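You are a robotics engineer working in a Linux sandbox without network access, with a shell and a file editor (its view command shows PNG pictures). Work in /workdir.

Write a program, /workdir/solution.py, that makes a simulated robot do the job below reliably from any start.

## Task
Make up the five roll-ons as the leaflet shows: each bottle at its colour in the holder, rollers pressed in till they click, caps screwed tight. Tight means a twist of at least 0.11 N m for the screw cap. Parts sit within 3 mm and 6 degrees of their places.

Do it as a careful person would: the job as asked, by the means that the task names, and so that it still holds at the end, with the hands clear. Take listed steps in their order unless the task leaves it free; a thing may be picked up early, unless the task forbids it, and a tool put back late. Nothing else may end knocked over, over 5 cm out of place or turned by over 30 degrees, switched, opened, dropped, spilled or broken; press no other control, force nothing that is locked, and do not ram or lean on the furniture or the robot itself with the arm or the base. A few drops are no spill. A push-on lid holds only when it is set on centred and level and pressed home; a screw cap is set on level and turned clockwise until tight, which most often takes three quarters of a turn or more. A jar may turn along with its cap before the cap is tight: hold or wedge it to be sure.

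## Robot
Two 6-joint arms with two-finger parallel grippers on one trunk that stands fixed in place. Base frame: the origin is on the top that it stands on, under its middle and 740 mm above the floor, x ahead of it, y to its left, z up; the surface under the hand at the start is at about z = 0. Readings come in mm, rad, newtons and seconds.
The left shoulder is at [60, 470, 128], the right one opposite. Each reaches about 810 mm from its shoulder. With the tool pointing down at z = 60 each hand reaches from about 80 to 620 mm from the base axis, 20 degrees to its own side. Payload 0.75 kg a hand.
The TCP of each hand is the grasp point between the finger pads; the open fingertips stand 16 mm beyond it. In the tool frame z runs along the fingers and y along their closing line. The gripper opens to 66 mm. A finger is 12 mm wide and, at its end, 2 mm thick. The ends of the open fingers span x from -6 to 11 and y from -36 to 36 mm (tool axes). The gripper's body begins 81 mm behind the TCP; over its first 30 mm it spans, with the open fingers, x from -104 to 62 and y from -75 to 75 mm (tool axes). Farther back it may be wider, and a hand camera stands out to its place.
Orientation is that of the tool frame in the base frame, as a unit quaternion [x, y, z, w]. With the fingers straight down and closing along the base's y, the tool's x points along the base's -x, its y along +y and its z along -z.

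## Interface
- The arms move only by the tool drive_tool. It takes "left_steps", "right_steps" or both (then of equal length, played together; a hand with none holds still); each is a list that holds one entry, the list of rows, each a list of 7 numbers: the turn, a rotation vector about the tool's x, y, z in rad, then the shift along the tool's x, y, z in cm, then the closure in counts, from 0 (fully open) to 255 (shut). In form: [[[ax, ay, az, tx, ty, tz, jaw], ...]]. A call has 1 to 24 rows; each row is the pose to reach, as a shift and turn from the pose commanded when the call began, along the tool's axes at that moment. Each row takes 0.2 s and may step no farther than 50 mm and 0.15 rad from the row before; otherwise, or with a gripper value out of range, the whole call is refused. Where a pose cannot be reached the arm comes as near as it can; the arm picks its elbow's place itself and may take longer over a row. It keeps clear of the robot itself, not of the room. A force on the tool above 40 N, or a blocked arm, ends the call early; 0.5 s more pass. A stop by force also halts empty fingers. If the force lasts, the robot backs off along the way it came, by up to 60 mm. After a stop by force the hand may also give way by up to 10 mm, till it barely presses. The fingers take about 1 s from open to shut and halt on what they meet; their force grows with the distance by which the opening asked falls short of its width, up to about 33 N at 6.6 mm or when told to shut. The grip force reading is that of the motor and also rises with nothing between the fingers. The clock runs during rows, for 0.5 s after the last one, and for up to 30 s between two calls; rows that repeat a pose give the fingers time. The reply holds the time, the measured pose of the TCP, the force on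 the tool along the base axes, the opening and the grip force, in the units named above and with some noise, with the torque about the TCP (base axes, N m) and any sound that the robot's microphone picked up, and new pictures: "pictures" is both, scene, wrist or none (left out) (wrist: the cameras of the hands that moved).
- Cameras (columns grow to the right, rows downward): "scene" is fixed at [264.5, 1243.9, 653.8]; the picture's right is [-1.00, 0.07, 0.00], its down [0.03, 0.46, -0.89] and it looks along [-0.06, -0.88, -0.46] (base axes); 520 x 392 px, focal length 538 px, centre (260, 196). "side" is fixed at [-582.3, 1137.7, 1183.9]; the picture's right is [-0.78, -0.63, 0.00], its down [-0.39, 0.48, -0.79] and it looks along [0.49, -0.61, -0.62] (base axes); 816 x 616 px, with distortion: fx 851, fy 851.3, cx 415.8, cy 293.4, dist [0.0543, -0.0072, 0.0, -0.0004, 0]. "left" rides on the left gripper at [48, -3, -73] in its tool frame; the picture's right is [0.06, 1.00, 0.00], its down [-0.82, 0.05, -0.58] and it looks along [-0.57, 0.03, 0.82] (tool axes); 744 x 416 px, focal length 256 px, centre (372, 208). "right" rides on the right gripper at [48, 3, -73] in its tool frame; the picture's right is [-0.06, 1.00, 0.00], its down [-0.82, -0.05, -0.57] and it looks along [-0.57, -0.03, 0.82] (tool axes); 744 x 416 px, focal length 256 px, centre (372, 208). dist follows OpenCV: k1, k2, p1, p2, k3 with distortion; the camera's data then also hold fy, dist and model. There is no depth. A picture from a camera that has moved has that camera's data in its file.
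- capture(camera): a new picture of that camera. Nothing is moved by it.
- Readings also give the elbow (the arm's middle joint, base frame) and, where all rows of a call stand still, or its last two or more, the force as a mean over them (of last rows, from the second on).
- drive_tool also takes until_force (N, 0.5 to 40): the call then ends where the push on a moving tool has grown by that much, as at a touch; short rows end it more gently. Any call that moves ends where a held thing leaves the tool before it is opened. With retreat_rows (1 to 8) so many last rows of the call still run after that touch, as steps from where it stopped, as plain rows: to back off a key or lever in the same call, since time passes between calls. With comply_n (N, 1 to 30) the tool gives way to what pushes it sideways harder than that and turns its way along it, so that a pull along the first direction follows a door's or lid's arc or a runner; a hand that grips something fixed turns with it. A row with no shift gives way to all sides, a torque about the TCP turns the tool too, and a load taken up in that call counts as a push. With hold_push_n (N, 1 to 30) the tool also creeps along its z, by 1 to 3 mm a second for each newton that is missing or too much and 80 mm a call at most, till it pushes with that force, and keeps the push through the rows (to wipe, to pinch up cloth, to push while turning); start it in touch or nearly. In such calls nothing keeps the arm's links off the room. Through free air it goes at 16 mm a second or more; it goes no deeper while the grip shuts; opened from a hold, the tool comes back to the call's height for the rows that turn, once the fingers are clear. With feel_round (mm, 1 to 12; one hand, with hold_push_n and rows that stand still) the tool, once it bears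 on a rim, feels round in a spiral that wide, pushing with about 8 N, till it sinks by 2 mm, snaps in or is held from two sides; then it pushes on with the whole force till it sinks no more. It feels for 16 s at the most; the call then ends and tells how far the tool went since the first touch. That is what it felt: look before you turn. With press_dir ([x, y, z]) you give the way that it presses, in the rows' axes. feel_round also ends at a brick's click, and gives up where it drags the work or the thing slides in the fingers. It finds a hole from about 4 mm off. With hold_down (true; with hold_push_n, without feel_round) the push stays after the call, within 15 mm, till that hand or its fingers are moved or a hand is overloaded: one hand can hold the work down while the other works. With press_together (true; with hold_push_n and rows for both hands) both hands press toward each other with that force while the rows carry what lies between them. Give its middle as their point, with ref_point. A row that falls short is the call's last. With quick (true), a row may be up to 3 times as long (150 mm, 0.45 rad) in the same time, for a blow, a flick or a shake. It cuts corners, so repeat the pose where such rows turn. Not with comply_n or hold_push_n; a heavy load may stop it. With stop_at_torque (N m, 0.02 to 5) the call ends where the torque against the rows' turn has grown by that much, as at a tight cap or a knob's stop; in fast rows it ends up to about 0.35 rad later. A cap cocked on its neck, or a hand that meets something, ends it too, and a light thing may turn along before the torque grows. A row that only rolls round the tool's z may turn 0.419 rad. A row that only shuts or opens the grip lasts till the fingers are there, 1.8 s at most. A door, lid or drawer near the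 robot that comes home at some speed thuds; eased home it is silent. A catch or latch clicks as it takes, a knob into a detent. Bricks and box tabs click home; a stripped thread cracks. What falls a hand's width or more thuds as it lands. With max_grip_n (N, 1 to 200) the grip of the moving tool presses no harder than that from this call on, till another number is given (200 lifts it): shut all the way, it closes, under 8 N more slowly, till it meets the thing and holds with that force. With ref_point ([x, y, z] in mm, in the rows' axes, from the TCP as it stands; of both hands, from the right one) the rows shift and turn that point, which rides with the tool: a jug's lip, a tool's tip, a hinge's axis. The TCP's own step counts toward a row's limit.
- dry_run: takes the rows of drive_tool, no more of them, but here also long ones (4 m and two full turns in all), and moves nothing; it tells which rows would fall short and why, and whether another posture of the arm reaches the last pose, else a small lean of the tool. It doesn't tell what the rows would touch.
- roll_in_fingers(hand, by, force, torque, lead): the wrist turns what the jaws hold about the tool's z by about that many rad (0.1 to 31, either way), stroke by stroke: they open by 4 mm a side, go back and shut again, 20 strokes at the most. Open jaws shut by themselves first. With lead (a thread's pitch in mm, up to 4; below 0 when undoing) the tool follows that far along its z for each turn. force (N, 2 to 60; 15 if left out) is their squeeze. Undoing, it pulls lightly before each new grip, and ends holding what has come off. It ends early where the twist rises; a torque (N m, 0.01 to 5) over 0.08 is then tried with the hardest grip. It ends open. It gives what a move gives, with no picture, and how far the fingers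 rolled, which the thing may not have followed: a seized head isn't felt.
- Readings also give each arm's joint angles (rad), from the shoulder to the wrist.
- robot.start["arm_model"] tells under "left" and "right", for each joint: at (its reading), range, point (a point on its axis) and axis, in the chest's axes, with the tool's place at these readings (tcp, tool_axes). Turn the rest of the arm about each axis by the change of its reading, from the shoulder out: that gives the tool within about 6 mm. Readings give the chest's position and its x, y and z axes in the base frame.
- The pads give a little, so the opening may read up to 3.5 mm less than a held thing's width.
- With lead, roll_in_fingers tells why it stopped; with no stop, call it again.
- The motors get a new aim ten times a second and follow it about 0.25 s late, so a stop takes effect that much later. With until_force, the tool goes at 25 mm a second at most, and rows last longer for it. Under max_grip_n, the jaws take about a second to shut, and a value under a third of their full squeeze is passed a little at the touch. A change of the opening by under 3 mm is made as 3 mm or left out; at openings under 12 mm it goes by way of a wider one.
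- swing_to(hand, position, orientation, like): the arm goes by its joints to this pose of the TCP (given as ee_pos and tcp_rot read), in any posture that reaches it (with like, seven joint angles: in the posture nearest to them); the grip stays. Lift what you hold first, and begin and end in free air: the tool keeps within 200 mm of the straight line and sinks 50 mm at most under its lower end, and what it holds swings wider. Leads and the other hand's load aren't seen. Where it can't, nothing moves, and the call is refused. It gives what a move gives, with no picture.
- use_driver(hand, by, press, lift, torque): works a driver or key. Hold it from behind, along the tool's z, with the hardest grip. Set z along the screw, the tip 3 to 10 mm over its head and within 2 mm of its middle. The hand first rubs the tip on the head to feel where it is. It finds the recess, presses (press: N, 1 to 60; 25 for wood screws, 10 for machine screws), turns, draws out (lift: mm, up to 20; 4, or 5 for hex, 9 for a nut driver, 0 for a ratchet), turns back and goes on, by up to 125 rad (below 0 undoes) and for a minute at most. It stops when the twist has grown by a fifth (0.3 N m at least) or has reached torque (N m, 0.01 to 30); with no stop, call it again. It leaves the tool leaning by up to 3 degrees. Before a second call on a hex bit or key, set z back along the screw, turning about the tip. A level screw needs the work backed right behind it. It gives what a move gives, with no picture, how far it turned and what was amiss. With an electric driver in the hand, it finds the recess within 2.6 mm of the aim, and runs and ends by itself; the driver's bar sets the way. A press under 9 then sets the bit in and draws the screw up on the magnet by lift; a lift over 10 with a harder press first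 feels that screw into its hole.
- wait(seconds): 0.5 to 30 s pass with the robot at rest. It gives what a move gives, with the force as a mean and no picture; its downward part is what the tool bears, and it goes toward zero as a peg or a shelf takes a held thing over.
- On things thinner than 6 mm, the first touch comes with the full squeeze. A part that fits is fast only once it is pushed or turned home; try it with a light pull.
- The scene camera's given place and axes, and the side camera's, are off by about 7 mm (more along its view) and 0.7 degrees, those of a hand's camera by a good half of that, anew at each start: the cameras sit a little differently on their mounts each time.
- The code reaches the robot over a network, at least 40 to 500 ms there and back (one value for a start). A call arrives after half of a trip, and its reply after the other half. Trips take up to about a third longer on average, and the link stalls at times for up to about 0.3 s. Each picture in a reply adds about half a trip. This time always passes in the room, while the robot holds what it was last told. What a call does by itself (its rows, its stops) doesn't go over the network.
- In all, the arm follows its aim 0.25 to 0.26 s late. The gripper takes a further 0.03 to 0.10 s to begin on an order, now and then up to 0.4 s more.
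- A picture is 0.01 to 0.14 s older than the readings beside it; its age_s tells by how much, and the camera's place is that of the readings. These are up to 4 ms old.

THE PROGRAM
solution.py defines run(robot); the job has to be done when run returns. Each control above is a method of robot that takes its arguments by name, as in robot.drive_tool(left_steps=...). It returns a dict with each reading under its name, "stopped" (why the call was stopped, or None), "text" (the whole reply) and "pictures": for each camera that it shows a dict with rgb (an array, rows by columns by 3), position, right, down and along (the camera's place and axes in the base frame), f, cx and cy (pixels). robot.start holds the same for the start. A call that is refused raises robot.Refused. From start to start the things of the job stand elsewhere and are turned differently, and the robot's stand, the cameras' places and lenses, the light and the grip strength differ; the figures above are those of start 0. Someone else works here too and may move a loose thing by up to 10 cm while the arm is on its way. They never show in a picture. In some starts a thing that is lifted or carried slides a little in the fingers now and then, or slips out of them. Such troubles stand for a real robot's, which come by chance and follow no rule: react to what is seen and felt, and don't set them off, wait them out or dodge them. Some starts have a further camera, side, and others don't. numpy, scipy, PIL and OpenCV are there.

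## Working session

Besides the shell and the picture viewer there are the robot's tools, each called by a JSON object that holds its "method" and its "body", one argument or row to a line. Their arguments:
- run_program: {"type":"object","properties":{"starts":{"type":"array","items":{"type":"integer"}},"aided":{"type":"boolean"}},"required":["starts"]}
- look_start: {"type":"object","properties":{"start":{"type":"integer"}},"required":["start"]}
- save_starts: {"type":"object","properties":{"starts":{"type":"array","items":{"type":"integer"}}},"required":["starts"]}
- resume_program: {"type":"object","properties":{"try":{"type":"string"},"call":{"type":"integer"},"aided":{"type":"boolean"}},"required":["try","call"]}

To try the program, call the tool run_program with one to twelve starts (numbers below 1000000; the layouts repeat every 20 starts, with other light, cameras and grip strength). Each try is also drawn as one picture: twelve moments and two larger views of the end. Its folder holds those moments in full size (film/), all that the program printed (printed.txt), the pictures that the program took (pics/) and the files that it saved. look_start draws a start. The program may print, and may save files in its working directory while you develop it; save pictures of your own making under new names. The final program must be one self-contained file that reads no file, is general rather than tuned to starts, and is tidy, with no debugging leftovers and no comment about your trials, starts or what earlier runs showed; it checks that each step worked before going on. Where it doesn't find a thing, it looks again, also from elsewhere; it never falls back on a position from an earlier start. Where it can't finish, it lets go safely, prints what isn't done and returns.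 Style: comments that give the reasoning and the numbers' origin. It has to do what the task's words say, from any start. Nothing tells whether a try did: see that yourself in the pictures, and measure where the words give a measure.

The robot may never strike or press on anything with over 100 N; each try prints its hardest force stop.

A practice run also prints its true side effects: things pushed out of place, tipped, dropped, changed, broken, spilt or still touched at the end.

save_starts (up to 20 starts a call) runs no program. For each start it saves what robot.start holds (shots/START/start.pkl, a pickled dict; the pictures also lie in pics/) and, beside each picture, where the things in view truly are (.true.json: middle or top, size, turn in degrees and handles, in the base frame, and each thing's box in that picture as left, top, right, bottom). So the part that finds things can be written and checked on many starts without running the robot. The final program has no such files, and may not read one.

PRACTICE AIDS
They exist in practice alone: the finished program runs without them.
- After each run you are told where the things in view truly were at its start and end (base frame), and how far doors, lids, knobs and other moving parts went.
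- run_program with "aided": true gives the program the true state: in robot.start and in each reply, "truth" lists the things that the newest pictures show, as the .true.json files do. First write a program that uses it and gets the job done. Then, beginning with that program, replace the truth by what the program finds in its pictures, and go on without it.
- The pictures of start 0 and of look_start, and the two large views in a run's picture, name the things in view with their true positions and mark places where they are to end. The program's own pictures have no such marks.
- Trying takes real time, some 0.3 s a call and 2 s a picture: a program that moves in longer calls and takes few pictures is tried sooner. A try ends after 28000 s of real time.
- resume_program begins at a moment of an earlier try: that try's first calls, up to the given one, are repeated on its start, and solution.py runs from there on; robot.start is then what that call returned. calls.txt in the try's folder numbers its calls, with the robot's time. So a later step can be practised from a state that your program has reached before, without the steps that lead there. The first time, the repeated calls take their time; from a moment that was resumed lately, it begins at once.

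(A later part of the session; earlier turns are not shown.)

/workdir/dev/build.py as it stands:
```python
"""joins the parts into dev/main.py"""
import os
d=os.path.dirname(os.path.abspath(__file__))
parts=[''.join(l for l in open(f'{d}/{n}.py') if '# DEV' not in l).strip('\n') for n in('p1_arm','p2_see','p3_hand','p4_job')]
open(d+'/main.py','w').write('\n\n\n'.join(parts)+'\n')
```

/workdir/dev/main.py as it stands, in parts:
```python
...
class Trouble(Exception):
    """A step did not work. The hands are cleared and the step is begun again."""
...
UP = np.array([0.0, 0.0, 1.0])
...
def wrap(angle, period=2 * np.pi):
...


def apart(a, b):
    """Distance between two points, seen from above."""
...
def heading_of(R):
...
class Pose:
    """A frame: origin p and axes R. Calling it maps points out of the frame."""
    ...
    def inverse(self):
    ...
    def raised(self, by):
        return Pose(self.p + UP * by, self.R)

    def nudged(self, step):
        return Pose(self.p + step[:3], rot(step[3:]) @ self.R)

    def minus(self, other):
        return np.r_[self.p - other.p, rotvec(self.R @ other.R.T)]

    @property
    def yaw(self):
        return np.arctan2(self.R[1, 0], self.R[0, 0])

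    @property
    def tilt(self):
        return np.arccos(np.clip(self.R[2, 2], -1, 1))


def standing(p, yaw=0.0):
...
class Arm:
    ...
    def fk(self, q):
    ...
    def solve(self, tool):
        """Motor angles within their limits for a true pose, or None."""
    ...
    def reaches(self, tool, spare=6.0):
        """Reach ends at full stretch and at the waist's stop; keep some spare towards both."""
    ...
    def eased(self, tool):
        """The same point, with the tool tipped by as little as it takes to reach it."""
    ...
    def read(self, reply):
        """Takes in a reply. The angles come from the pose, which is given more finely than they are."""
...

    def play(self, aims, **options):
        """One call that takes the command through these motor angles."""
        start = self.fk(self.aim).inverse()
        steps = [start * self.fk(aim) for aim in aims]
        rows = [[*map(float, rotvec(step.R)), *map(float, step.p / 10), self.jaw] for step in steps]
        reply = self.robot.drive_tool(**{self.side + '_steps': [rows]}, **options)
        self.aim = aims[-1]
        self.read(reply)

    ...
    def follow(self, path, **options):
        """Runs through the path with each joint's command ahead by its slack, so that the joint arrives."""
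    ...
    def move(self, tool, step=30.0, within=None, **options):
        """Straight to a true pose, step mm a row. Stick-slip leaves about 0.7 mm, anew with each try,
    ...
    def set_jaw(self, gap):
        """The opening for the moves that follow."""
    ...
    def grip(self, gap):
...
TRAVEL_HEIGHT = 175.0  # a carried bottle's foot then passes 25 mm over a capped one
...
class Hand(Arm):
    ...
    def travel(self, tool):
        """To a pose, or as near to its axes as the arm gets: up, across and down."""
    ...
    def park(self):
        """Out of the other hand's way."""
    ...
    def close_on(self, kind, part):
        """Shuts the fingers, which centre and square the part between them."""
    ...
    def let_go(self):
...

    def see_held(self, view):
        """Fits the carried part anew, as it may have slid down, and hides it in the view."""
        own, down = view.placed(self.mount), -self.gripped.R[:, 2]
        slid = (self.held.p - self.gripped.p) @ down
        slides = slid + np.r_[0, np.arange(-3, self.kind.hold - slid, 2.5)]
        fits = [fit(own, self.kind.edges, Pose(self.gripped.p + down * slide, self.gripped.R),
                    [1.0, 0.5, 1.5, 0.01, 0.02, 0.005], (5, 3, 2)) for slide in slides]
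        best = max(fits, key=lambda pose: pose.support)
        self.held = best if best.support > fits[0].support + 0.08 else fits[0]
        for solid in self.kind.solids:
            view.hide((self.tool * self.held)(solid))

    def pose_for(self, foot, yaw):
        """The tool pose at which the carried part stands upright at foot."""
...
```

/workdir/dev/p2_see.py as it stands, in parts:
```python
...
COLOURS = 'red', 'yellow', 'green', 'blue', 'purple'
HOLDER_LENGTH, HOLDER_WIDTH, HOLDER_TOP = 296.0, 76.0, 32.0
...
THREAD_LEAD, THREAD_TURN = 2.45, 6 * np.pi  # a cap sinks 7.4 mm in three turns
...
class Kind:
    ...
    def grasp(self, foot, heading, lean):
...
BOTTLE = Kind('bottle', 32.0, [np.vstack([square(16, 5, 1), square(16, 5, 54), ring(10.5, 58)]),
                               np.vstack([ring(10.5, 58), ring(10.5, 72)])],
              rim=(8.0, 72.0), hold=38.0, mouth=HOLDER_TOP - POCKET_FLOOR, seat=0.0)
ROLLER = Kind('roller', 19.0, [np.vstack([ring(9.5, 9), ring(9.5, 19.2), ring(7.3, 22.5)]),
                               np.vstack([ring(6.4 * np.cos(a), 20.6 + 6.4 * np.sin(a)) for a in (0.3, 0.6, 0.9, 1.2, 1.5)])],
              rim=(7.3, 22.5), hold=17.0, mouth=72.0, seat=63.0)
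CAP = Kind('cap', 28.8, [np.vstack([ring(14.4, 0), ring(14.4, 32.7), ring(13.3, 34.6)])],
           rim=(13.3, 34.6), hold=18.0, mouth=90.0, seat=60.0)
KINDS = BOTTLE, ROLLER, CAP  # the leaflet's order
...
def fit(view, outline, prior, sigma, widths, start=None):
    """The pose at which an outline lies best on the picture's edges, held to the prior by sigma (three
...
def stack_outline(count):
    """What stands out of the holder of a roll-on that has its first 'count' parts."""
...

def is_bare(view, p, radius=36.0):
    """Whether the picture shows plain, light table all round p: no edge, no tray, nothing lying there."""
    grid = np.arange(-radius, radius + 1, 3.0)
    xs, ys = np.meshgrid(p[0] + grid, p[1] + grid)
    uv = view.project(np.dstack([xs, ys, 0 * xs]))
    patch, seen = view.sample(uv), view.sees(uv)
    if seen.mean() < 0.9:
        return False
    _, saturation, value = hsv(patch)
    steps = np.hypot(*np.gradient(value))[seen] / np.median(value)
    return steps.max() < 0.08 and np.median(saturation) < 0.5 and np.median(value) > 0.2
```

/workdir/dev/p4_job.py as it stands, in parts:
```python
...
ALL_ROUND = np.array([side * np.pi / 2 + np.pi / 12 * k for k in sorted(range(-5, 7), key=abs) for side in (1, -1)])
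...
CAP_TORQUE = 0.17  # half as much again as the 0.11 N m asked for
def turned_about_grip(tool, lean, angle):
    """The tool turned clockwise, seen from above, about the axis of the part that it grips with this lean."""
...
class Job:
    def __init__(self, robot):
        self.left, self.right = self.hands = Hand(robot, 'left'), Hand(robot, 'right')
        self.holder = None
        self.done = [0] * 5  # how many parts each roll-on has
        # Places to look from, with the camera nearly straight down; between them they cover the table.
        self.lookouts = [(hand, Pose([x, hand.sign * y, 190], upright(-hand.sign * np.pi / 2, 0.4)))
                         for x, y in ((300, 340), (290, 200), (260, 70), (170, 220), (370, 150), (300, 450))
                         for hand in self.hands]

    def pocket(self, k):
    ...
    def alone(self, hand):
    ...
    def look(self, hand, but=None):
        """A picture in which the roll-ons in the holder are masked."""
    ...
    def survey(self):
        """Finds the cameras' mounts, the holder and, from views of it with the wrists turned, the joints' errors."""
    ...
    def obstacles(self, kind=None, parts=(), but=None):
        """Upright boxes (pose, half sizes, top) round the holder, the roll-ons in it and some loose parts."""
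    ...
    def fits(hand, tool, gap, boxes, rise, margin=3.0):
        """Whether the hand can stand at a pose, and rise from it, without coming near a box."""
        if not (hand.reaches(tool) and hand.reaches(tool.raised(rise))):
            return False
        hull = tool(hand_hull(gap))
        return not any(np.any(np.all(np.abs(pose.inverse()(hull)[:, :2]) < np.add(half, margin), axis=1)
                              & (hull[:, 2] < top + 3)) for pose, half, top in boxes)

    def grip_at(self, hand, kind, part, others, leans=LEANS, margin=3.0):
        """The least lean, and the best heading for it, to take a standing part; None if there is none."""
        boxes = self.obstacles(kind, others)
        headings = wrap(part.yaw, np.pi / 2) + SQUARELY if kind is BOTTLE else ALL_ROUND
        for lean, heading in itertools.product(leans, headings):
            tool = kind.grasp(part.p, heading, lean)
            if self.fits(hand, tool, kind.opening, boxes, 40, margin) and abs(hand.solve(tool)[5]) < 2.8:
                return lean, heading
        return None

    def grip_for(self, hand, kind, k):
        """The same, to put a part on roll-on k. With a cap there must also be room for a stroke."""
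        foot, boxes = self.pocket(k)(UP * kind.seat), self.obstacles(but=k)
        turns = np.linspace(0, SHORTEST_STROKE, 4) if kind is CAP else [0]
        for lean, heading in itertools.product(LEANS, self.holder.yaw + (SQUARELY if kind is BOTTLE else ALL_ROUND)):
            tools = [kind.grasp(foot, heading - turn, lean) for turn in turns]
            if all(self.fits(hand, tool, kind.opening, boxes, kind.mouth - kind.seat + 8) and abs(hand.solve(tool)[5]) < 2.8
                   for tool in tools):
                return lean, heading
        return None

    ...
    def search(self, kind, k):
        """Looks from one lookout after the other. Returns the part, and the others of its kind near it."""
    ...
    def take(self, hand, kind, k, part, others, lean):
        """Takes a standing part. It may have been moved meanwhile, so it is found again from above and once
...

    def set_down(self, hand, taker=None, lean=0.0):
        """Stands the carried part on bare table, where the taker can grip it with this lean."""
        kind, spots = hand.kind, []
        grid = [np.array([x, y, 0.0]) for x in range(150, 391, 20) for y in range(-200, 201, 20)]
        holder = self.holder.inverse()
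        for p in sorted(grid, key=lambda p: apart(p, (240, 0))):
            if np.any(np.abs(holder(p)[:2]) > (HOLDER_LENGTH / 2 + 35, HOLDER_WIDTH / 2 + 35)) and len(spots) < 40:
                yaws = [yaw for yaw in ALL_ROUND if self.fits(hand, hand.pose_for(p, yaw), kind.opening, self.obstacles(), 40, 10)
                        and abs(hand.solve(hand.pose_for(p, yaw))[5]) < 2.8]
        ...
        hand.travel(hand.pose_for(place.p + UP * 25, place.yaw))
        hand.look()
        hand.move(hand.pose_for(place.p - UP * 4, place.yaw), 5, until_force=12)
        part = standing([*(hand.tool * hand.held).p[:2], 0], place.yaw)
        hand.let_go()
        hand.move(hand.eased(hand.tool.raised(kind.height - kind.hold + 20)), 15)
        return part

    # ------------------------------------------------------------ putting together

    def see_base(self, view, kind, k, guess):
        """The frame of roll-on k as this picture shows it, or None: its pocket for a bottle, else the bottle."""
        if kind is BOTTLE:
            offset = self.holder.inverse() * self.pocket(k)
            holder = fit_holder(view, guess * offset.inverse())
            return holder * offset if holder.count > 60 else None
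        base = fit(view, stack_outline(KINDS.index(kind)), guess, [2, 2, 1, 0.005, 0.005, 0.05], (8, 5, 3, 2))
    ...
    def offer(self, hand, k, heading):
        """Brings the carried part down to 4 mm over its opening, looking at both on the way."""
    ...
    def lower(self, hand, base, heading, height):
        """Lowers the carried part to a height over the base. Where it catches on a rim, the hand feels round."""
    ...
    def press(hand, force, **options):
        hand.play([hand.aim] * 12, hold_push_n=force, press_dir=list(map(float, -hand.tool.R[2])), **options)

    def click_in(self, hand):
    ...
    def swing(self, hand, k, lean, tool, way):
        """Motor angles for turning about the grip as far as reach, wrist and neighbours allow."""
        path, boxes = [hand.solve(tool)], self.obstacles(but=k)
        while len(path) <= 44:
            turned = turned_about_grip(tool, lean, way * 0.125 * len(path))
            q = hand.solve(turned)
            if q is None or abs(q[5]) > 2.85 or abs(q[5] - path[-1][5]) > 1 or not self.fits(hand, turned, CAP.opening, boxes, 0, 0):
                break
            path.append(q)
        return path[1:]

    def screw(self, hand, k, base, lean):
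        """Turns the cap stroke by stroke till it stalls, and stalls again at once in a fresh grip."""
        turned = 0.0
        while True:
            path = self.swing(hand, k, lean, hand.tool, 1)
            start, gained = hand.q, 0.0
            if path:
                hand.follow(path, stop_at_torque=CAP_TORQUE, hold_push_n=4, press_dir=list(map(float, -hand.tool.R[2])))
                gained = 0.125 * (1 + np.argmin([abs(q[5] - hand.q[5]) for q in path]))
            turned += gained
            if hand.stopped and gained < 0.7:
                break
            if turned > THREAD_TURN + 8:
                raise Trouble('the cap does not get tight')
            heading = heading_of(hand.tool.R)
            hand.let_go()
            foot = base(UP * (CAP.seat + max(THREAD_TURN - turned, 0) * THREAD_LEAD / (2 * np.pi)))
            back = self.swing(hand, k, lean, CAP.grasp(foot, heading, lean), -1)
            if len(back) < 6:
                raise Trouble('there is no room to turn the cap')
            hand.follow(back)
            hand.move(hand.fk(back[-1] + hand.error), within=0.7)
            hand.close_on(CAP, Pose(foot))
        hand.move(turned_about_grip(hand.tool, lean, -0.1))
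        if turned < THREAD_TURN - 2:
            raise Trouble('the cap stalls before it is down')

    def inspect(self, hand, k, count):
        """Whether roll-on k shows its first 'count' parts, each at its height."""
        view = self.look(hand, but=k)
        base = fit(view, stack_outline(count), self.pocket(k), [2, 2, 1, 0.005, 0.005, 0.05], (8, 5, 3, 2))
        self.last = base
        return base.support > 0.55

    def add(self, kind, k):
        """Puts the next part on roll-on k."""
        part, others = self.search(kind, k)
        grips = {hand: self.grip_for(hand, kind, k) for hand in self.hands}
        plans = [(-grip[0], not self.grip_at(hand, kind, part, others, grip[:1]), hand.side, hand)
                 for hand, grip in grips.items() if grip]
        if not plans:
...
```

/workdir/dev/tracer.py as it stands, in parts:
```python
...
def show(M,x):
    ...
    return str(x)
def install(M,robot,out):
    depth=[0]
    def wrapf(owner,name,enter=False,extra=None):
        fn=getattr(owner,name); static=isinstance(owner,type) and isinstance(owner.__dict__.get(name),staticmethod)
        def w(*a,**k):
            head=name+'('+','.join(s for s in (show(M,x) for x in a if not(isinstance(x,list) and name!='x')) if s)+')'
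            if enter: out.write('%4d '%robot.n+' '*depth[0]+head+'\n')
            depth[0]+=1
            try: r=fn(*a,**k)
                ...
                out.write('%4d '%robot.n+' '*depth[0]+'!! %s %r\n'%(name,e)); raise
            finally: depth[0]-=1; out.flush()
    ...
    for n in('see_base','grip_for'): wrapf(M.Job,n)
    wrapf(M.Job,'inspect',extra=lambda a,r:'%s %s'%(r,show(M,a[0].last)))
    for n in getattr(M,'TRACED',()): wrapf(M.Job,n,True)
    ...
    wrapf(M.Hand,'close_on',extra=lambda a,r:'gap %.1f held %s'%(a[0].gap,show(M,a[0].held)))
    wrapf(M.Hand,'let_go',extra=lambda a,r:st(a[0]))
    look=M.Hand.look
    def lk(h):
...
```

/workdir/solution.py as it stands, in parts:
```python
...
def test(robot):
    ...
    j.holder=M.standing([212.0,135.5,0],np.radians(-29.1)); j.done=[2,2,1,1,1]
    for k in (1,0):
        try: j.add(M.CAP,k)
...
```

View /workdir/v1.jpg

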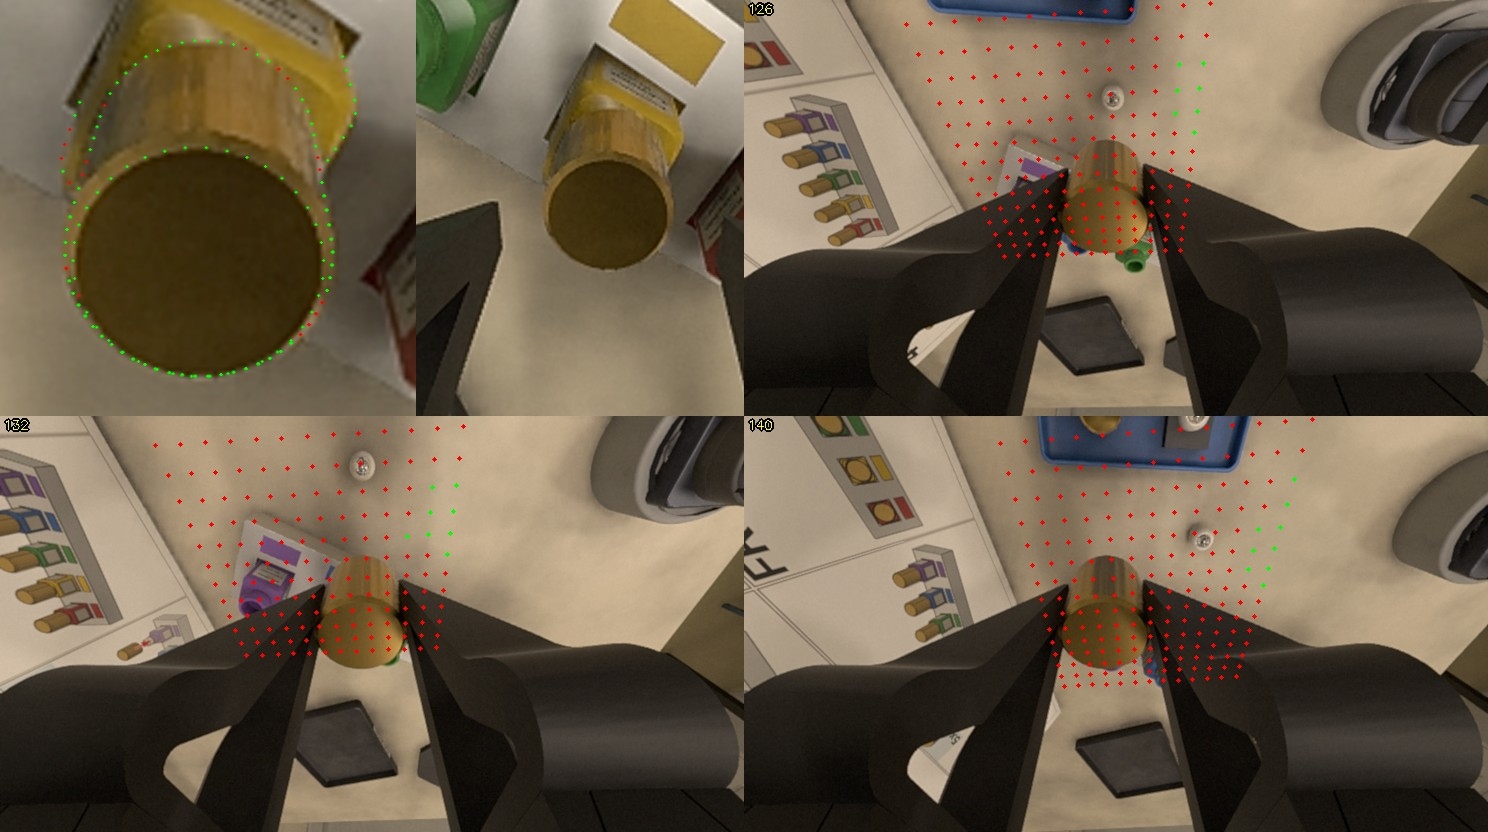

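```bash
cd /workdir/dev; python - <<'E'
s=open('p4_job.py').read()
a=s.index("    def set_down"); b=s.index("    # ------------------------------------------------------------ putting together")
s=s[:a]+'''    def bare_place(self, hand, taker, lean):
        """A place on bare table where the hand can stand its part and the taker can grip it with this lean."""
        kind, holder, looked = hand.kind, self.holder.inverse(), []
        grid = [np.array([x, y, 0.0]) for x in range(150, 391, 15) for y in range(-210, 211, 15)]
        grid = [p for p in sorted(grid, key=lambda p: apart(p, (230, 0)))
                if np.any(np.abs(holder(p)[:2]) > (HOLDER_LENGTH / 2 + 35, HOLDER_WIDTH / 2 + 35))]

        def usable(p):
            for yaw in ALL_ROUND if self.grip_at(taker, CAP if kind is BOTTLE else kind, Pose(p), (), [lean], 10) else ():
                if (self.fits(hand, hand.pose_for(p, yaw), kind.opening, self.obstacles(), 40, 10)
                        and self.grip_at(taker, kind, standing(p, yaw), (), [lean], 10)):
                    return standing(p, yaw)
            return None

        for p in grid:
            under = all(apart(p, other) > 50 for other in looked) and usable(p)
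            if under:
                looked.append(p)
                above = hand.pose_for(under.p, under.yaw)
                hand.travel(Pose([*(above.p - 25 * above.R[:, 0])[:2], TRAVEL_HEIGHT], above.R))  # the part hides less so
                view = self.look(hand)
                room = 36.0 if len(looked) < 3 else 27.0
                place = next(filter(None, (usable(p) for p in grid if is_bare(view, p, room))), None)
                if place:
                    return place
        raise Trouble('there is no bare place for the %s' % kind.name)

    def set_down(self, hand, taker, lean):
        """Stands the carried part on the table for the taker, and returns its pose there."""
        place = self.bare_place(hand, taker, lean)
        hand.travel(hand.pose_for(place.p + UP * 25, place.yaw))
        hand.look()
        hand.move(hand.pose_for(place.p - UP * 4, place.yaw), 5, until_force=12)
        part = standing([*(hand.tool * hand.held).p[:2], 0], place.yaw)
        hand.leave()
        return part

'''+s[b:]
s=s.replace('''        if not (hand.reaches(tool) and hand.reaches(tool.raised(rise))):
            return False''','''        if not (hand.reaches(tool) and hand.reaches(tool.raised(rise)) and abs(hand.solve(tool)[5]) < 2.85):
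            return False''')
s=s.replace(" and abs(hand.solve(tool)[5]) < 2.8:",":").replace(''' and abs(hand.solve(tool)[5]) < 2.8
                   for tool in tools):''',''' for tool in tools):''')
s=s.replace("if q is None or abs(q[5]) > 2.85 or abs(q[5] - path[-1][5]) > 1 or not self.fits(hand, turned, CAP.opening, boxes, 0, 0):","if not self.fits(hand, turned, CAP.opening, boxes, 0, 0) or abs(q[5] - path[-1][5]) > 1:")
a=s.index("    def screw")
s=s[:a]+'''    def screw(self, hand, k, base, lean):
        """Turns the cap stroke by stroke till it stalls, and stalls again at once in a fresh grip."""
        for stroke in itertools.count():
            path, gained = self.swing(hand, k, lean, hand.tool, 1), 0.0
            if path:
                hand.follow(path, stop_at_torque=CAP_TORQUE, hold_push_n=4, press_dir=hand.down)
                gained = 0.125 * (1 + np.argmin([abs(q[5] - hand.q[5]) for q in path]))
            self.turned += gained
            if stroke and path and hand.stopped and gained < 0.7:
                break
            if self.turned > THREAD_TURN + 8:
                raise Trouble('the cap does not get tight')
            heading = heading_of(hand.tool.R)
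            hand.let_go()
            foot = base(UP * self.rest(CAP))
            back = self.swing(hand, k, lean, CAP.grasp(foot, heading, lean), -1)
            if len(back) < 6:
                raise Trouble('there is no room to turn the cap')
            hand.follow(back)
            hand.move(hand.fk(back[-1] + hand.error), within=1.2)
            hand.close_on(CAP, Pose(foot))
        hand.look()  # DEBUG
        hand.move(turned_about_grip(hand.tool, lean, -0.04))
        if self.turned < THREAD_TURN - 2:
            raise Trouble('the cap stalls before it is down')

    def rest(self, kind):
        """The height over the bottle's foot at which the part now being added rests under its own weight."""
        return kind.seat + {BOTTLE: 0.0, ROLLER: 1.5, CAP: max(THREAD_TURN - self.turned, 0) * THREAD_LEAD / (2 * np.pi)}[kind]

    def inspect(self, hand, kind, k, lean, heading):
        """Looks at roll-on k from above its grip. Returns the bottle's pose if this part is on it, else None."""
        hand.set_jaw(kind.opening)
        hand.travel(kind.grasp(self.pocket(k)(UP * kind.seat), heading, lean).raised(kind.height - kind.hold + 30))
        view = self.look(hand, but=k)
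        base = fit(view, stack_outline(KINDS.index(kind) + 1), self.pocket(k), [2, 2, 1, 0.005, 0.005, 0.08], (8, 5, 3, 2))
        self.last = base  # DEBUG
        return base if base.support > 0.55 else None

    def fetch(self, kind, k, grips):
        """Has a hand that reaches roll-on k take the part. If that hand can't get at the part as it needs to
        hold it, the part goes by way of the table."""
        part, others = self.search(kind, k)
        hand = min(grips, key=lambda hand: (-grips[hand][0], not self.grip_at(hand, kind, part, others, grips[hand][:1])))
        lean = grips[hand][0]
        if not self.grip_at(hand, kind, part, others, [lean]):
            takes = {giver: grip[0] for giver in self.hands for grip in [self.grip_at(giver, kind, part, others)] if grip}
            if not takes:
                raise Trouble('the %s is out of reach' % kind.name)
            giver = max(takes, key=takes.get)
            self.take(giver, kind, k, part, others, takes[giver])
            part, others = self.set_down(giver, hand, lean), ()
        self.take(hand, kind, k, part, others, lean)
        return hand

    def add(self, kind, k):
        """Puts the next part on roll-on k."""
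        grips = {hand: grip for hand in self.hands for grip in [self.grip_for(hand, kind, k)] if grip}
        if not grips:
            raise Trouble('the %s place is out of reach' % COLOURS[k])
        hand = self.fetch(kind, k, grips)
        lean, heading = grips[hand]
        base, heading = self.offer(hand, k, heading)
        hand.sounds.clear()
        self.turned = 0.0
        self.lower(hand, base, heading, self.rest(kind))
        if kind is ROLLER:
            self.click_in(hand)
        if kind is CAP:
            self.screw(hand, k, base, lean)
        hand.leave()
        if not self.inspect(hand, kind, k, lean, heading):
            raise Trouble('the %s does not sit as it should' % kind.name)
        self.done[k] += 1

    def clear_hands(self):
        """After trouble: stands any carried part on the table and lifts the hands clear."""
        for hand in self.hands:
            if hand.kind is CAP and self.turned:
                hand.leave()
            if hand.kind:
                self.alone(hand)
                self.set_down(hand, hand, 0.0)
            hand.move(hand.eased(Pose([*hand.tool.p[:2], max(hand.tool.p[2], TRAVEL_HEIGHT)], hand.tool.R)))

    def work(self):
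        for kind, k in itertools.product(KINDS, range(5)):
            if self.done[k] != KINDS.index(kind): continue
            self.turned = 0.0
            for attempts_left in reversed(range(3)):
                try:
                    self.add(kind, k)
                    break
                except Trouble as trouble:
                    print('%s %s: %s' % (COLOURS[k], kind.name, trouble))
                    self.clear_hands()
                    if not attempts_left:
                        raise


def run(robot):
    job = Job(robot)
    try:
        job.survey()
        job.work()
    except Trouble as trouble:
        print('Not finished, since %s.' % trouble)
    for hand in job.hands:
        hand.park()
'''
s=s.replace("press_dir=list(map(float, -hand.tool.R[2]))","press_dir=hand.down")
s=s.replace("        self.done = [0] * 5  # how many parts each roll-on has\n","        self.done = [0] * 5  # how many parts each roll-on has\n        self.turned = 0.0  # how far the cap in work has been screwed on\n")
open('p4_job.py','w').write(s)
s=open('p3_hand.py').read()
s=s.replace('''    def see_held''','''    def leave(self):
        """Lets go and rises till the fingertips are 14 mm over the part."""
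        rise = self.kind.height - self.kind.hold + 20
        self.let_go()
        self.move(self.eased(self.tool.raised(rise)), 15)

    def see_held''')
open('p3_hand.py','w').write(s)
s=open('p1_arm.py').read()
s=s.replace('''    def play(self''','''    @property
    def down(self):
        """The way down in the tool's axes."""
        return [float(-part) for part in self.tool.R[2]]

    def play(self''')
open('p1_arm.py','w').write(s)
s=open('p2_see.py').read()
s=s.replace("radius=36.0","radius")
open('p2_see.py','w').write(s)
s=open('tracer.py').read()
s=s.replace("extra=lambda a,r:'%s %s'%(r,show(M,a[0].last)))","extra=lambda a,r:'%s %s %s'%(bool(r),show(M,a[0].last),'yaw %.1f '%np.degrees(M.wrap(a[0].last.yaw-a[0].holder.yaw,np.pi/2))+true_bottle(M,robot,a[3])))")
s=s.replace("def install(","""def true_bottle(M,robot,k):
    T=robot.truth or []; h=[t for t in T if 'holder' in t['name']]; b=[t for t in T if t['name'].startswith(M.COLOURS[k])]
    return 'true yaw %.0f tilt %s'%((b[0]['yaw']-h[0]['yaw']+45)%90-45,b[0]['tilt']) if h and b else ''
def install(""")
s=s.replace("    wrapf(M.Hand,'let_go',extra=lambda a,r:st(a[0]))","    wrapf(M.Hand,'let_go',extra=lambda a,r:st(a[0]))\n    wrapf(M.Job,'bare_place')")
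open('tracer.py','w').write(s)
s=open('rec.py').read()
s=s.replace("s.n+=1\n","s.n+=1\n            if name=='capture': s.truth=r.get('truth')\n").replace("s.n=0\n","s.n=0; s.truth=None\n")
open('rec.py','w').write(s)
E
python build.py; cd ..; sed -i 's/for k in (1,0)/for k in (0,1)/' solution.py; python -c "
import sys; sys.path.insert(0,'dev'); import main"; which pyflakes flake8 pylint ruff; python -m pyflakes dev/main.py
```

```text
which: no pyflakes in (/usr/local/sbin:/usr/local/bin:/usr/sbin:/usr/bin:/sbin:/bin)
which: no flake8 in (/usr/local/sbin:/usr/local/bin:/usr/sbin:/usr/bin:/sbin:/bin)
which: no pylint in (/usr/local/sbin:/usr/local/bin:/usr/sbin:/usr/bin:/sbin:/bin)
which: no ruff in (/usr/local/sbin:/usr/local/bin:/usr/sbin:/usr/bin:/sbin:/bin)
python3.13: No module named pyflakes
```

{"method": "resume_program", "body": {
  "try": "021_start0",
  "call": 428,
  "aided": true
}}

```text
start 0: the program ran to its end; ended at 990 s after 264 calls; force stops 0; side effects: none; picture: runs/025_start0/film.png
truly, at the start (base frame, mm): capping holder middle [218.0, 138.0, 16.0], turned -29.0 degrees; red scent bottle middle [330.0, 418.0, 40.0], turned -74.0 degrees; yellow scent bottle middle [312.0, 480.0, 40.0], turned -74.0 degrees; green scent bottle middle [278.0, 370.0, 40.0], turned -74.0 degrees; blue scent bottle middle [348.0, 357.0, 40.0], turned -74.0 degrees; purple scent bottle middle [260.0, 431.0, 40.0], turned -74.0 degrees; ball roller middle [256.0, -82.0, 24.0], turned -96.0 degrees; screw cap middle [318.0, -89.0, 21.0], turned -96.0 degrees; ball roller middle [251.0, -130.0, 24.0], turned -96.0 degrees; screw cap middle [313.0, -136.0, 21.0], turned -96.0 degrees; ball roller middle [246.0, -178.0, 24.0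], turned -96.0 degrees; screw cap middle [308.0, -184.0, 21.0], turned -96.0 degrees; ball roller middle [242.0, -226.0, 24.0], turned -96.0 degrees; screw cap middle [303.0, -232.0, 21.0], turned -96.0 degrees; ball roller middle [237.0, -273.0, 24.0], turned -96.0 degrees; screw cap middle [298.0, -280.0, 21.0], turned -96.0 degrees
truly, at the end (base frame, mm): capping holder middle [218.0, 138.0, 16.0], turned -29.0 degrees; red scent bottle middle [119.0, 199.0, 44.0], turned -28.0 degrees; yellow scent bottle middle [170.0, 172.0, 44.0], turned -27.0 degrees; green scent bottle middle [221.0, 143.0, 44.0], turned -29.0 degrees; blue scent bottle middle [272.0, 115.0, 44.0], turned -28.0 degrees; purple scent bottle middle [323.0, 89.0, 44.0], turned -29.0 degrees; ball roller middle [255.0, -84.0, 24.0], turned -96.0 degrees; screw cap middle [317.0, -90.0, 21.0], turned -96.0 degrees; ball roller middle [251.0, -132.0, 24.0], turned -96.0 degrees; screw cap middle [312.0, -138.0, 21.0], turned -96.0 degrees; ball roller middle [170.0, 172.0, 84.0], turned -125.0 degrees; screw cap middle [119.0, 199.0, 85.0], turned -141.0 degrees; ball roller middle [236.0, 3.0, 13.0], turned -96.0 degrees; screw cap middle [170.0, 172.0, 85.0], turned -125.0 degrees; ball roller middle [119.0, 199.0, 84.0], turned 32.0 degrees; screw cap middle [298.0, -281.0, 21.0], turned -96.0 degrees
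```

```bash
cd /workdir; cut -c1-200 runs/025_start0/trace.txt | grep -v "spot\|search\|see_held\|let_go\|close_on\|take" | sed "s/\['stop_at_torque', 'hold_push_n', 'press_dir'\]//"
```

```text
   0 add(cap,0)
   0  grip_for(L,cap,0) -> [-0.18 -2.34]
   0  grip_for(R,cap,0) -> None
  17  set_down(R,L,-0.18)
  20   bare_place(R,L,-0.18) -> <375.0 0.0 0.0 y90>
  27  set_down -> <372.6 0.7 0.0 y90>
  42  offer(L,0,-2.34)
  45   see_base(cap,0,<113.5 197.0 8.0 y-29>) -> <113.1 197.2 8.4 y-28 s0.69 n87>
  48   see_base(cap,0,<113.1 197.2 8.4 y-28 s0.69 n87>) -> <113.3 198.1 8.4 y-28 s0.82 n60>
  54   see_base(cap,0,<113.3 198.1 8.4 y-28 s0.82 n60>) -> <113.3 198.0 8.4 y-28 s0.61 n42>
  54  offer -> [<113.3 198.0 8.4 y-28 s0.61 n42> -2.34]
  55  lower(L,<113.3 198.0 8.4 y-28 s0.61 n42>,-2.34,67.35) -> foot [ 0.2 -0.7 65.9] <114.0 198.4 103.4 y46> F[ 0.5 -0.4  1.4] gap27.6  
  55  screw(L,0,<113.3 198.0 8.4 y-28 s0.61 n42>,-0.18)
  56      ~  <114.1 197.3 102.7 y-25> F[-1.3  4.5  6.1] gap27.6   q5 -2.37
  62      ~  <115.2 196.8 102.0 y-24> F[0.6 3.2 6.1] gap27.8   q5 -2.36
  68      ~  <114.7 197.3 101.5 y-24> F[0. 3. 5.] gap27.2   q5 -2.34
  78      ~  <114.9 196.0 103.0 y-23> F[-1.6  5.7  5. ] gap27.6   q5 -2.34
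  84      ~  <114.2 196.6 101.5 y-23> F[0.1 3.2 6.5] gap27.6   q5 -2.33
  91      ~  <114.2 195.7 102.7 y-29> F[-1.3  5.4  3.5] gap27.2   q5 -2.42
  97      ~  <115.2 196.5 99.4 y-21> F[-0.5  3.1  3.8] gap27.6   q5 -2.30
 104      ~  <115.8 196.4 99.1 y-27> F[-0.5  3.1  4.9] gap27.8   q5 -2.40
 110      ~  <115.3 196.3 97.9 y-26> F[-1.5  4.5  5.5] gap27.6   q5 -2.38
 118      ~  <114.6 196.0 98.6 y-26> F[-2.7  4.9  4.5] gap27.2   q5 -2.37
 124      ~  <115.1 196.4 97.5 y-24> F[-0.8  3.9  5.6] gap27.8   q5 -2.36
 130      ~  <115.3 197.2 97.6 y-24> F[-0.8  2.6  5.2] gap27.2   q5 -2.34
 137      ~  <115.2 196.0 96.9 y-23> F[-0.6  4.1  4. ] gap27.6   q5 -2.33
 143      ~  <114.8 196.8 96.4 y5> F[ 1.1 -1.   3.5] gap27.6 stopped in row 8 (left hand): the torque grew by the amount asked; the commanded pose is now 
 149      ~  <116.1 198.4 96.4 y47> F[ 1.7 -3.7  0.4] gap27.2 stopped in row 3 (left hand): the torque grew by the amount asked; the commanded pose is now
 151  screw -> None
 155  inspect(L,cap,0,-0.18,-2.34) -> True <113.8 197.2 7.2 y-29 s0.88 n162> yaw -0.3 true yaw 1 tilt 0
 155 add -> None
 155 add(cap,1)
 155  grip_for(L,cap,1) -> [-0.00 1.06]
 155  grip_for(R,cap,1) -> None
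 172  set_down(R,L,-0.00)
 175   bare_place(R,L,-0.00) -> <375.0 0.0 0.0 y90>
 182  set_down -> <374.5 1.8 0.0 y90>
 202  offer(L,1,1.06)
 205   see_base(cap,1,<164.2 168.8 8.0 y-29>) -> <163.7 169.0 8.2 y-29 s0.95 n74>
 207   see_base(cap,1,<163.7 169.0 8.2 y-29 s0.95 n74>) -> <164.0 169.5 8.4 y-30 s0.77 n50>
 214   see_base(cap,1,<164.0 169.5 8.4 y-30 s0.77 n50>) -> None
 214  offer -> [<164.0 169.5 8.4 y-30 s0.77 n50> 1.06]
 215  lower(L,<164.0 169.5 8.4 y-30 s0.77 n50>,1.06,67.35) -> foot [ 0.2  0.  66.7] <163.8 169.0 103.7 y-119> F[0.4 0.2 1.3] gap27.6  
 215  screw(L,1,<164.0 169.5 8.4 y-30 s0.77 n50>,-0.00)
 216      ~  <162.5 168.5 101.3 y84> F[-0.7  0.4  4.2] gap27.6   q5 -0.43
 217      ~  <163.2 169.9 100.2 y-53> F[-0.3  1.3  5.9] gap27.6   q5 -2.82
 226      ~  <164.1 168.8 100.6 y104> F[1.2 0.  6.6] gap27.6   q5 -0.09
 227      ~  <163.6 170.5 99.2 y-53> F[ 0.6 -1.1  5.2] gap27.6   q5 -2.83
 236      ~  <164.4 167.2 99.1 y105> F[-1.5  1.4  3.4] gap27.2   q5 -0.09
 237      ~  <165.2 167.7 97.3 y-53> F[-1.2  0.5  9. ] gap27.2   q5 -2.84
 247      ~  <163.7 168.5 96.2 y105> F[-1.   3.2  7.6] gap27.8   q5 -0.07
 248      ~  <164.4 167.9 96.0 y90> F[0.3 0.  2.7] gap27.2 stopped in row 3 (left hand): the torque grew by the amount asked; the commanded pose is now th
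 255      ~  <164.6 167.3 95.9 y-95> F[ 0.8 -0.3 -0.1] gap27.6 stopped in row 3 (left hand): the torque grew by the amount asked; the commanded pose is no
 257  screw -> None
 261  inspect(L,cap,1,-0.00,1.06) -> True <164.3 169.9 6.3 y-27 s0.80 n132> yaw 2.4 true yaw 2 tilt 0
 261 add -> None
real 458 cpu 4
```

{"method": "run_program", "body": {
  "starts": [21,23,25,28,22,24],
  "aided": true
}}

```text
start 21: the program ran to its end; ended at 1668 s after 1084 calls; force stops 0; side effects: none; picture: runs/026_start21/film.png
truly, at the start (base frame, mm): capping holder middle [246.0, 142.0, 16.0], turned -166.0 degrees; red scent bottle middle [333.0, 411.0, 40.0], turned -76.0 degrees; yellow scent bottle middle [317.0, 473.0, 40.0], turned -76.0 degrees; green scent bottle middle [278.0, 365.0, 40.0], turned -76.0 degrees; blue scent bottle middle [348.0, 349.0, 40.0], turned -76.0 degrees; purple scent bottle middle [263.0, 427.0, 40.0], turned -76.0 degrees; ball roller middle [250.0, -119.0, 24.0], turned -79.0 degrees; screw cap middle [311.0, -107.0, 21.0], turned -79.0 degrees; ball roller middle [259.0, -166.0, 24.0], turned -79.0 degrees; screw cap middle [320.0, -154.0, 21.0], turned -79.0 degrees; ball roller middle [268.0, -213.0, 24.0], turned -79.0 degrees; screw cap middle [329.0, -201.0, 21.0], turned -79.0 degrees; ball roller middle [277.0, -260.0, 24.0], turned -79.0 degrees; screw cap middle [338.0, -248.0, 21.0], turned -79.0 degrees; ball roller middle [286.0, -307.0, 24.0], turned -79.0 degrees; screw cap middle [347.0, -295.0, 21.0], turned -79.0 degrees
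truly, at the end (base frame, mm): capping holder middle [246.0, 142.0, 16.0], turned -166.0 degrees; red scent bottle middle [360.0, 165.0, 44.0], turned 102.0 degrees; yellow scent bottle middle [304.0, 150.0, 44.0], turned 103.0 degrees; green scent bottle middle [248.0, 137.0, 44.0], turned 105.0 degrees; blue scent bottle middle [191.0, 123.0, 44.0], turned 106.0 degrees; purple scent bottle middle [134.0, 109.0, 44.0], turned 12.0 degrees; ball roller middle [191.0, 123.0, 84.0], turned 116.0 degrees; screw cap middle [304.0, 150.0, 85.0], turned 89.0 degrees; ball roller middle [134.0, 109.0, 84.0], turned 51.0 degrees; screw cap middle [134.0, 109.0, 85.0], turned 62.0 degrees; ball roller middle [360.0, 165.0, 84.0], turned 114.0 degrees; screw cap middle [191.0, 123.0, 85.0], turned 116.0 degrees; ball roller middle [304.0, 150.0, 84.0], turned 115.0 degrees; screw cap middle [360.0, 165.0, 85.0], turned 114.0 degrees; ball roller middle [248.0, 137.0, 84.0], turned 117.0 degrees; screw cap middle [248.0, 137.0, 85.0], turned 114.0 degrees
purple bottle: the bottle does not go in

start 23: the program ran to its end; ended at 1510 s after 1024 calls; force stops 0; side effects: none; picture: runs/026_start23/film.png
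truly, at the start (base frame, mm): capping holder middle [319.0, -4.0, 16.0], turned -74.0 degrees; red scent bottle middle [356.0, 313.0, 40.0], turned -84.0 degrees; yellow scent bottle middle [349.0, 377.0, 40.0], turned -84.0 degrees; green scent bottle middle [295.0, 275.0, 40.0], turned -84.0 degrees; blue scent bottle middle [362.0, 250.0, 40.0], turned -84.0 degrees; purple scent bottle middle [289.0, 338.0, 40.0], turned -84.0 degrees; ball roller middle [337.0, -216.0, 24.0], turned -93.0 degrees; screw cap middle [399.0, -220.0, 21.0], turned -93.0 degrees; ball roller middle [335.0, -264.0, 24.0], turned -93.0 degrees; screw cap middle [397.0, -268.0, 21.0], turned -93.0 degrees; ball roller middle [332.0, -312.0, 24.0], turned -93.0 degrees; screw cap middle [394.0, -316.0, 21.0], turned -93.0 degrees; ball roller middle [330.0, -360.0, 24.0], turned -93.0 degrees; screw cap middle [392.0, -364.0, 21.0], turned -93.0 degrees; ball roller middle [327.0, -408.0, 24.0], turned -93.0 degrees; screw cap middle [389.0, -412.0, 21.0], turned -93.0 degrees
truly, at the end (base frame, mm): capping holder middle [319.0, -4.0, 16.0], turned -74.0 degrees; red scent bottle middle [292.0, 109.0, 44.0], turned -165.0 degrees; yellow scent bottle middle [308.0, 54.0, 44.0], turned -163.0 degrees; green scent bottle middle [324.0, -3.0, 44.0], turned -165.0 degrees; blue scent bottle middle [340.0, -58.0, 44.0], turned -165.0 degrees; purple scent bottle middle [356.0, -114.0, 44.0], turned -165.0 degrees; ball roller middle [308.0, 54.0, 84.0], turned -171.0 degrees; screw cap middle [324.0, -3.0, 85.0], turned -169.0 degrees; ball roller middle [292.0, 110.0, 84.0], turned -169.0 degrees; screw cap middle [308.0, 54.0, 85.0], turned -174.0 degrees; ball roller middle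 [340.0, -58.0, 84.0], turned -170.0 degrees; screw cap middle [356.0, -114.0, 85.0], turned -168.0 degrees; ball roller middle [356.0, -114.0, 84.0], turned -172.0 degrees; screw cap middle [292.0, 110.0, 85.0], turned -167.0 degrees; ball roller middle [324.0, -3.0, 84.0], turned -169.0 degrees; screw cap middle [340.0, -58.0, 85.0], turned -177.0 degrees
blue bottle: there is no bare place for the bottle

start 25: the program ran to its end; ended at 1999 s after 1122 calls; force stops 0; side effects: none; picture: runs/026_start25/film.png
truly, at the start (base frame, mm): capping holder middle [230.0, 105.0, 16.0], turned -130.0 degrees; red scent bottle middle [303.0, 392.0, 40.0], turned -99.0 degrees; yellow scent bottle middle [313.0, 455.0, 40.0], turned -99.0 degrees; green scent bottle middle [234.0, 371.0, 40.0], turned -99.0 degrees; blue scent bottle middle [292.0, 329.0, 40.0], turned -99.0 degrees; purple scent bottle middle [245.0, 434.0, 40.0], turned -99.0 degrees; ball roller middle [234.0, -96.0, 24.0], turned -88.0 degrees; screw cap middle [296.0, -94.0, 21.0], turned -88.0 degrees; ball roller middle [236.0, -144.0, 24.0], turned -88.0 degrees; screw cap middle [298.0, -142.0, 21.0], turned -88.0 degrees; ball roller middle [237.0, -192.0, 24.0], turned -88.0 degrees; screw cap middle [299.0, -190.0, 21.0], turned -88.0 degrees; ball roller middle [239.0, -240.0, 24.0], turned -88.0 degrees; screw cap middle [301.0, -238.0, 21.0], turned -88.0 degrees; ball roller middle [240.0, -288.0, 24.0], turned -88.0 degrees; screw cap middle [302.0, -286.0, 21.0], turned -88.0 degrees
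truly, at the end (base frame, mm): capping holder middle [230.0, 105.0, 16.0], turned -130.0 degrees; red scent bottle middle [310.0, 188.0, 44.0], turned 141.0 degrees; yellow scent bottle middle [272.0, 146.0, 44.0], turned 141.0 degrees; green scent bottle middle [234.0, 101.0, 44.0], turned 141.0 degrees; blue scent bottle middle [197.0, 57.0, 44.0], turned 139.0 degrees; purple scent bottle middle [159.0, 12.0, 44.0], turned -42.0 degrees; ball roller middle [159.0, 12.0, 84.0], turned -23.0 degrees; screw cap middle [159.0, 12.0, 85.0], turned 3.0 degrees; ball roller middle [197.0, 57.0, 84.0], turned 141.0 degrees; screw cap middle [310.0, 188.0, 85.0], turned 144.0 degrees; ball roller middle [310.0, 188.0, 84.0], turned 159.0 degrees; screw cap middle [272.0, 146.0, 85.0], turned 154.0 degrees; ball roller middle [272.0, 146.0, 84.0], turned 144.0 degrees; screw cap middle [197.0, 57.0, 85.0], turned 126.0 degrees; ball roller middle [234.0, 101.0, 84.0], turned 142.0 degrees; screw cap middle [234.0, 101.0, 85.0], turned 148.0 degrees
blue roller: the roller is no longer there
green cap: the cap is no longer there

start 28: the program ran to its end; ended at 2111 s after 1343 calls; force stops 0; side effects: none; picture: runs/026_start28/film.png
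truly, at the start (base frame, mm): capping holder middle [202.0, 67.0, 16.0], turned 48.0 degrees; red scent bottle middle [305.0, 347.0, 40.0], turned -96.0 degrees; yellow scent bottle middle [311.0, 410.0, 40.0], turned -96.0 degrees; green scent bottle middle [238.0, 321.0, 40.0], turned -96.0 degrees; blue scent bottle middle [299.0, 283.0, 40.0], turned -96.0 degrees; purple scent bottle middle [244.0, 385.0, 40.0], turned -96.0 degrees; ball roller middle [219.0, -137.0, 24.0], turned -93.0 degrees; screw cap middle [281.0, -140.0, 21.0], turned -93.0 degrees; ball roller middle [217.0, -185.0, 24.0], turned -93.0 degrees; screw cap middle [279.0, -188.0, 21.0], turned -93.0 degrees; ball roller middle [214.0, -233.0, 24.0], turned -93.0 degrees; screw cap middle [276.0, -236.0, 21.0], turned -93.0 degrees; ball roller middle [212.0, -280.0, 24.0], turned -93.0 degrees; screw cap middle [274.0, -284.0, 21.0], turned -93.0 degrees; ball roller middle [209.0, -328.0, 24.0], turned -93.0 degrees; screw cap middle [271.0, -332.0, 21.0], turned -93.0 degrees
truly, at the end (base frame, mm): capping holder middle [202.0, 66.0, 16.0], turned 48.0 degrees; red scent bottle middle [121.0, -17.0, 44.0], turned -41.0 degrees; yellow scent bottle middle [158.0, 27.0, 44.0], turned 46.0 degrees; green scent bottle middle [197.0, 71.0, 44.0], turned -41.0 degrees; blue scent bottle middle [235.0, 114.0, 44.0], turned -42.0 degrees; purple scent bottle middle [274.0, 158.0, 44.0], turned 140.0 degrees; ball roller middle [158.0, 27.0, 84.0], turned 149.0 degrees; screw cap middle [158.0, 27.0, 85.0], turned 37.0 degrees; ball roller middle [197.0, 71.0, 84.0], turned -43.0 degrees; screw cap middle [121.0, -17.0, 85.0], turned 16.0 degrees; ball roller middle [121.0, -17.0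, 84.0], turned -30.0 degrees; screw cap middle [197.0, 71.0, 85.0], turned 135.0 degrees; ball roller middle [235.0, 114.0, 84.0], turned -46.0 degrees; screw cap middle [235.0, 114.0, 85.0], turned 137.0 degrees; ball roller middle [274.0, 158.0, 84.0], turned 134.0 degrees; screw cap middle [274.0, 158.0, 85.0], turned 138.0 degrees
yellow roller: the roller did not click
green roller: the roller is no longer there
blue roller: the roller is no longer there
purple roller: the roller does not go in
red cap: the red place is not where it was

start 22: the program ran to its end; ended at 500 s after 392 calls; force stops 0; side effects: none; picture: runs/026_start22/film.png
truly, at the start (base frame, mm): capping holder middle [286.0, 110.0, 16.0], turned 94.0 degrees; red scent bottle middle [401.0, 409.0, 40.0], turned -102.0 degrees; yellow scent bottle middle [415.0, 471.0, 40.0], turned -102.0 degrees; green scent bottle middle [332.0, 391.0, 40.0], turned -102.0 degrees; blue scent bottle middle [388.0, 346.0, 40.0], turned -102.0 degrees; purple scent bottle middle [346.0, 454.0, 40.0], turned -102.0 degrees; ball roller middle [293.0, -112.0, 24.0], turned -97.0 degrees; screw cap middle [354.0, -119.0, 21.0], turned -97.0 degrees; ball roller middle [287.0, -160.0, 24.0], turned -97.0 degrees; screw cap middle [349.0, -167.0, 21.0], turned -97.0 degrees; ball roller middle [282.0, -207.0, 24.0], turned -97.0 degrees; screw cap middle [343.0, -214.0, 21.0], turned -97.0 degrees; ball roller middle [276.0, -255.0, 24.0], turned -97.0 degrees; screw cap middle [338.0, -262.0, 21.0], turned -97.0 degrees; ball roller middle [271.0, -303.0, 24.0], turned -97.0 degrees; screw cap middle [332.0, -310.0, 21.0], turned -97.0 degrees
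truly, at the end (base frame, mm): capping holder middle [286.0, 110.0, 16.0], turned 94.0 degrees; red scent bottle middle [289.0, -7.0, 44.0], turned 5.0 degrees; yellow scent bottle middle [285.0, 52.0, 44.0], turned 4.0 degrees; green scent bottle middle [280.0, 109.0, 44.0], turned 6.0 degrees; blue scent bottle middle [275.0, 168.0, 44.0], turned 6.0 degrees; purple scent bottle middle [270.0, 225.0, 44.0], turned 4.0 degrees; ball roller middle [213.0, 73.0, 13.0], turned -128.0 degrees; screw cap middle [354.0, -122.0, 21.0], turned -97.0 degrees; ball roller middle [214.0, -50.0, 13.0], turned -97.0 degrees; screw cap middle [348.0, -170.0, 21.0], turned -97.0 degrees; ball roller middle [285.0, 52.0, 84.0], turned -3.0 degrees; screw cap middle [342.0, -217.0, 21.0], turned -97.0 degrees; ball roller middle [289.0, -7.0, 84.0], turned -3.0 degrees; screw cap middle [337.0, -265.0, 21.0], turned -97.0 degrees; ball roller middle [199.0, -2.0, 13.0], turned -97.0 degrees; screw cap middle [331.0, -313.0, 21.0], turned -97.0 degrees
green roller: the roller is no longer there
green roller: there is no bare place for the roller
green roller: there is no bare place for the roller
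Not finished, since there is no bare place for the roller.

start 24: the program ran to its end; ended at 762 s after 634 calls; force stops 0; side effects: none; picture: runs/026_start24/film.png
truly, at the start (base frame, mm): capping holder middle [296.0, 77.0, 16.0], turned -165.0 degrees; red scent bottle middle [342.0, 328.0, 40.0], turned -124.0 degrees; yellow scent bottle middle [378.0, 381.0, 40.0], turned -124.0 degrees; green scent bottle middle [271.0, 337.0, 40.0], turned -124.0 degrees; blue scent bottle middle [307.0, 274.0, 40.0], turned -124.0 degrees; purple scent bottle middle [307.0, 390.0, 40.0], turned -124.0 degrees; ball roller middle [328.0, -210.0, 24.0], turned -102.0 degrees; screw cap middle [389.0, -223.0, 21.0], turned -102.0 degrees; ball roller middle [318.0, -257.0, 24.0], turned -102.0 degrees; screw cap middle [379.0, -270.0, 21.0], turned -102.0 degrees; ball roller middle [308.0, -304.0, 24.0], turned -102.0 degrees; screw cap middle [369.0, -317.0, 21.0], turned -102.0 degrees; ball roller middle [298.0, -351.0, 24.0], turned -102.0 degrees; screw cap middle [359.0, -364.0, 21.0], turned -102.0 degrees; ball roller middle [288.0, -398.0, 24.0], turned -102.0 degrees; screw cap middle [349.0, -411.0, 21.0], turned -102.0 degrees
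truly, at the end (base frame, mm): capping holder middle [296.0, 77.0, 16.0], turned -165.0 degrees; red scent bottle middle [409.0, 101.0, 44.0], turned 104.0 degrees; yellow scent bottle middle [354.0, 86.0, 44.0], turned 105.0 degrees; green scent bottle middle [297.0, 71.0, 44.0], turned 103.0 degrees; blue scent bottle middle [242.0, 57.0, 44.0], turned 104.0 degrees; purple scent bottle middle [185.0, 41.0, 44.0], turned 103.0 degrees; ball roller middle [286.0, 7.0, 10.0], turned -179.0 degrees; screw cap middle [386.0, -225.0, 21.0], turned -102.0 degrees; ball roller middle [409.0, 101.0, 84.0], turned 94.0 degrees; screw cap middle [376.0, -272.0, 21.0], turned -102.0 degrees; ball roller middle [297.0, 71.0, 84.0], turned 93.0 degrees; screw cap middle [366.0, -318.0, 21.0], turned -102.0 degrees; ball roller middle [242.0, 57.0, 84.0], turned 93.0 degrees; screw cap middle [356.0, -365.0, 21.0], turned -102.0 degrees; ball roller middle [354.0, 86.0, 84.0], turned 94.0 degrees; screw cap middle [345.0, -412.0, 21.0], turned -102.0 degrees
yellow roller: the roller did not click
purple roller: no roller was found
purple roller: no roller was found
purple roller: no roller was found
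Not finished, since no roller was found.
```

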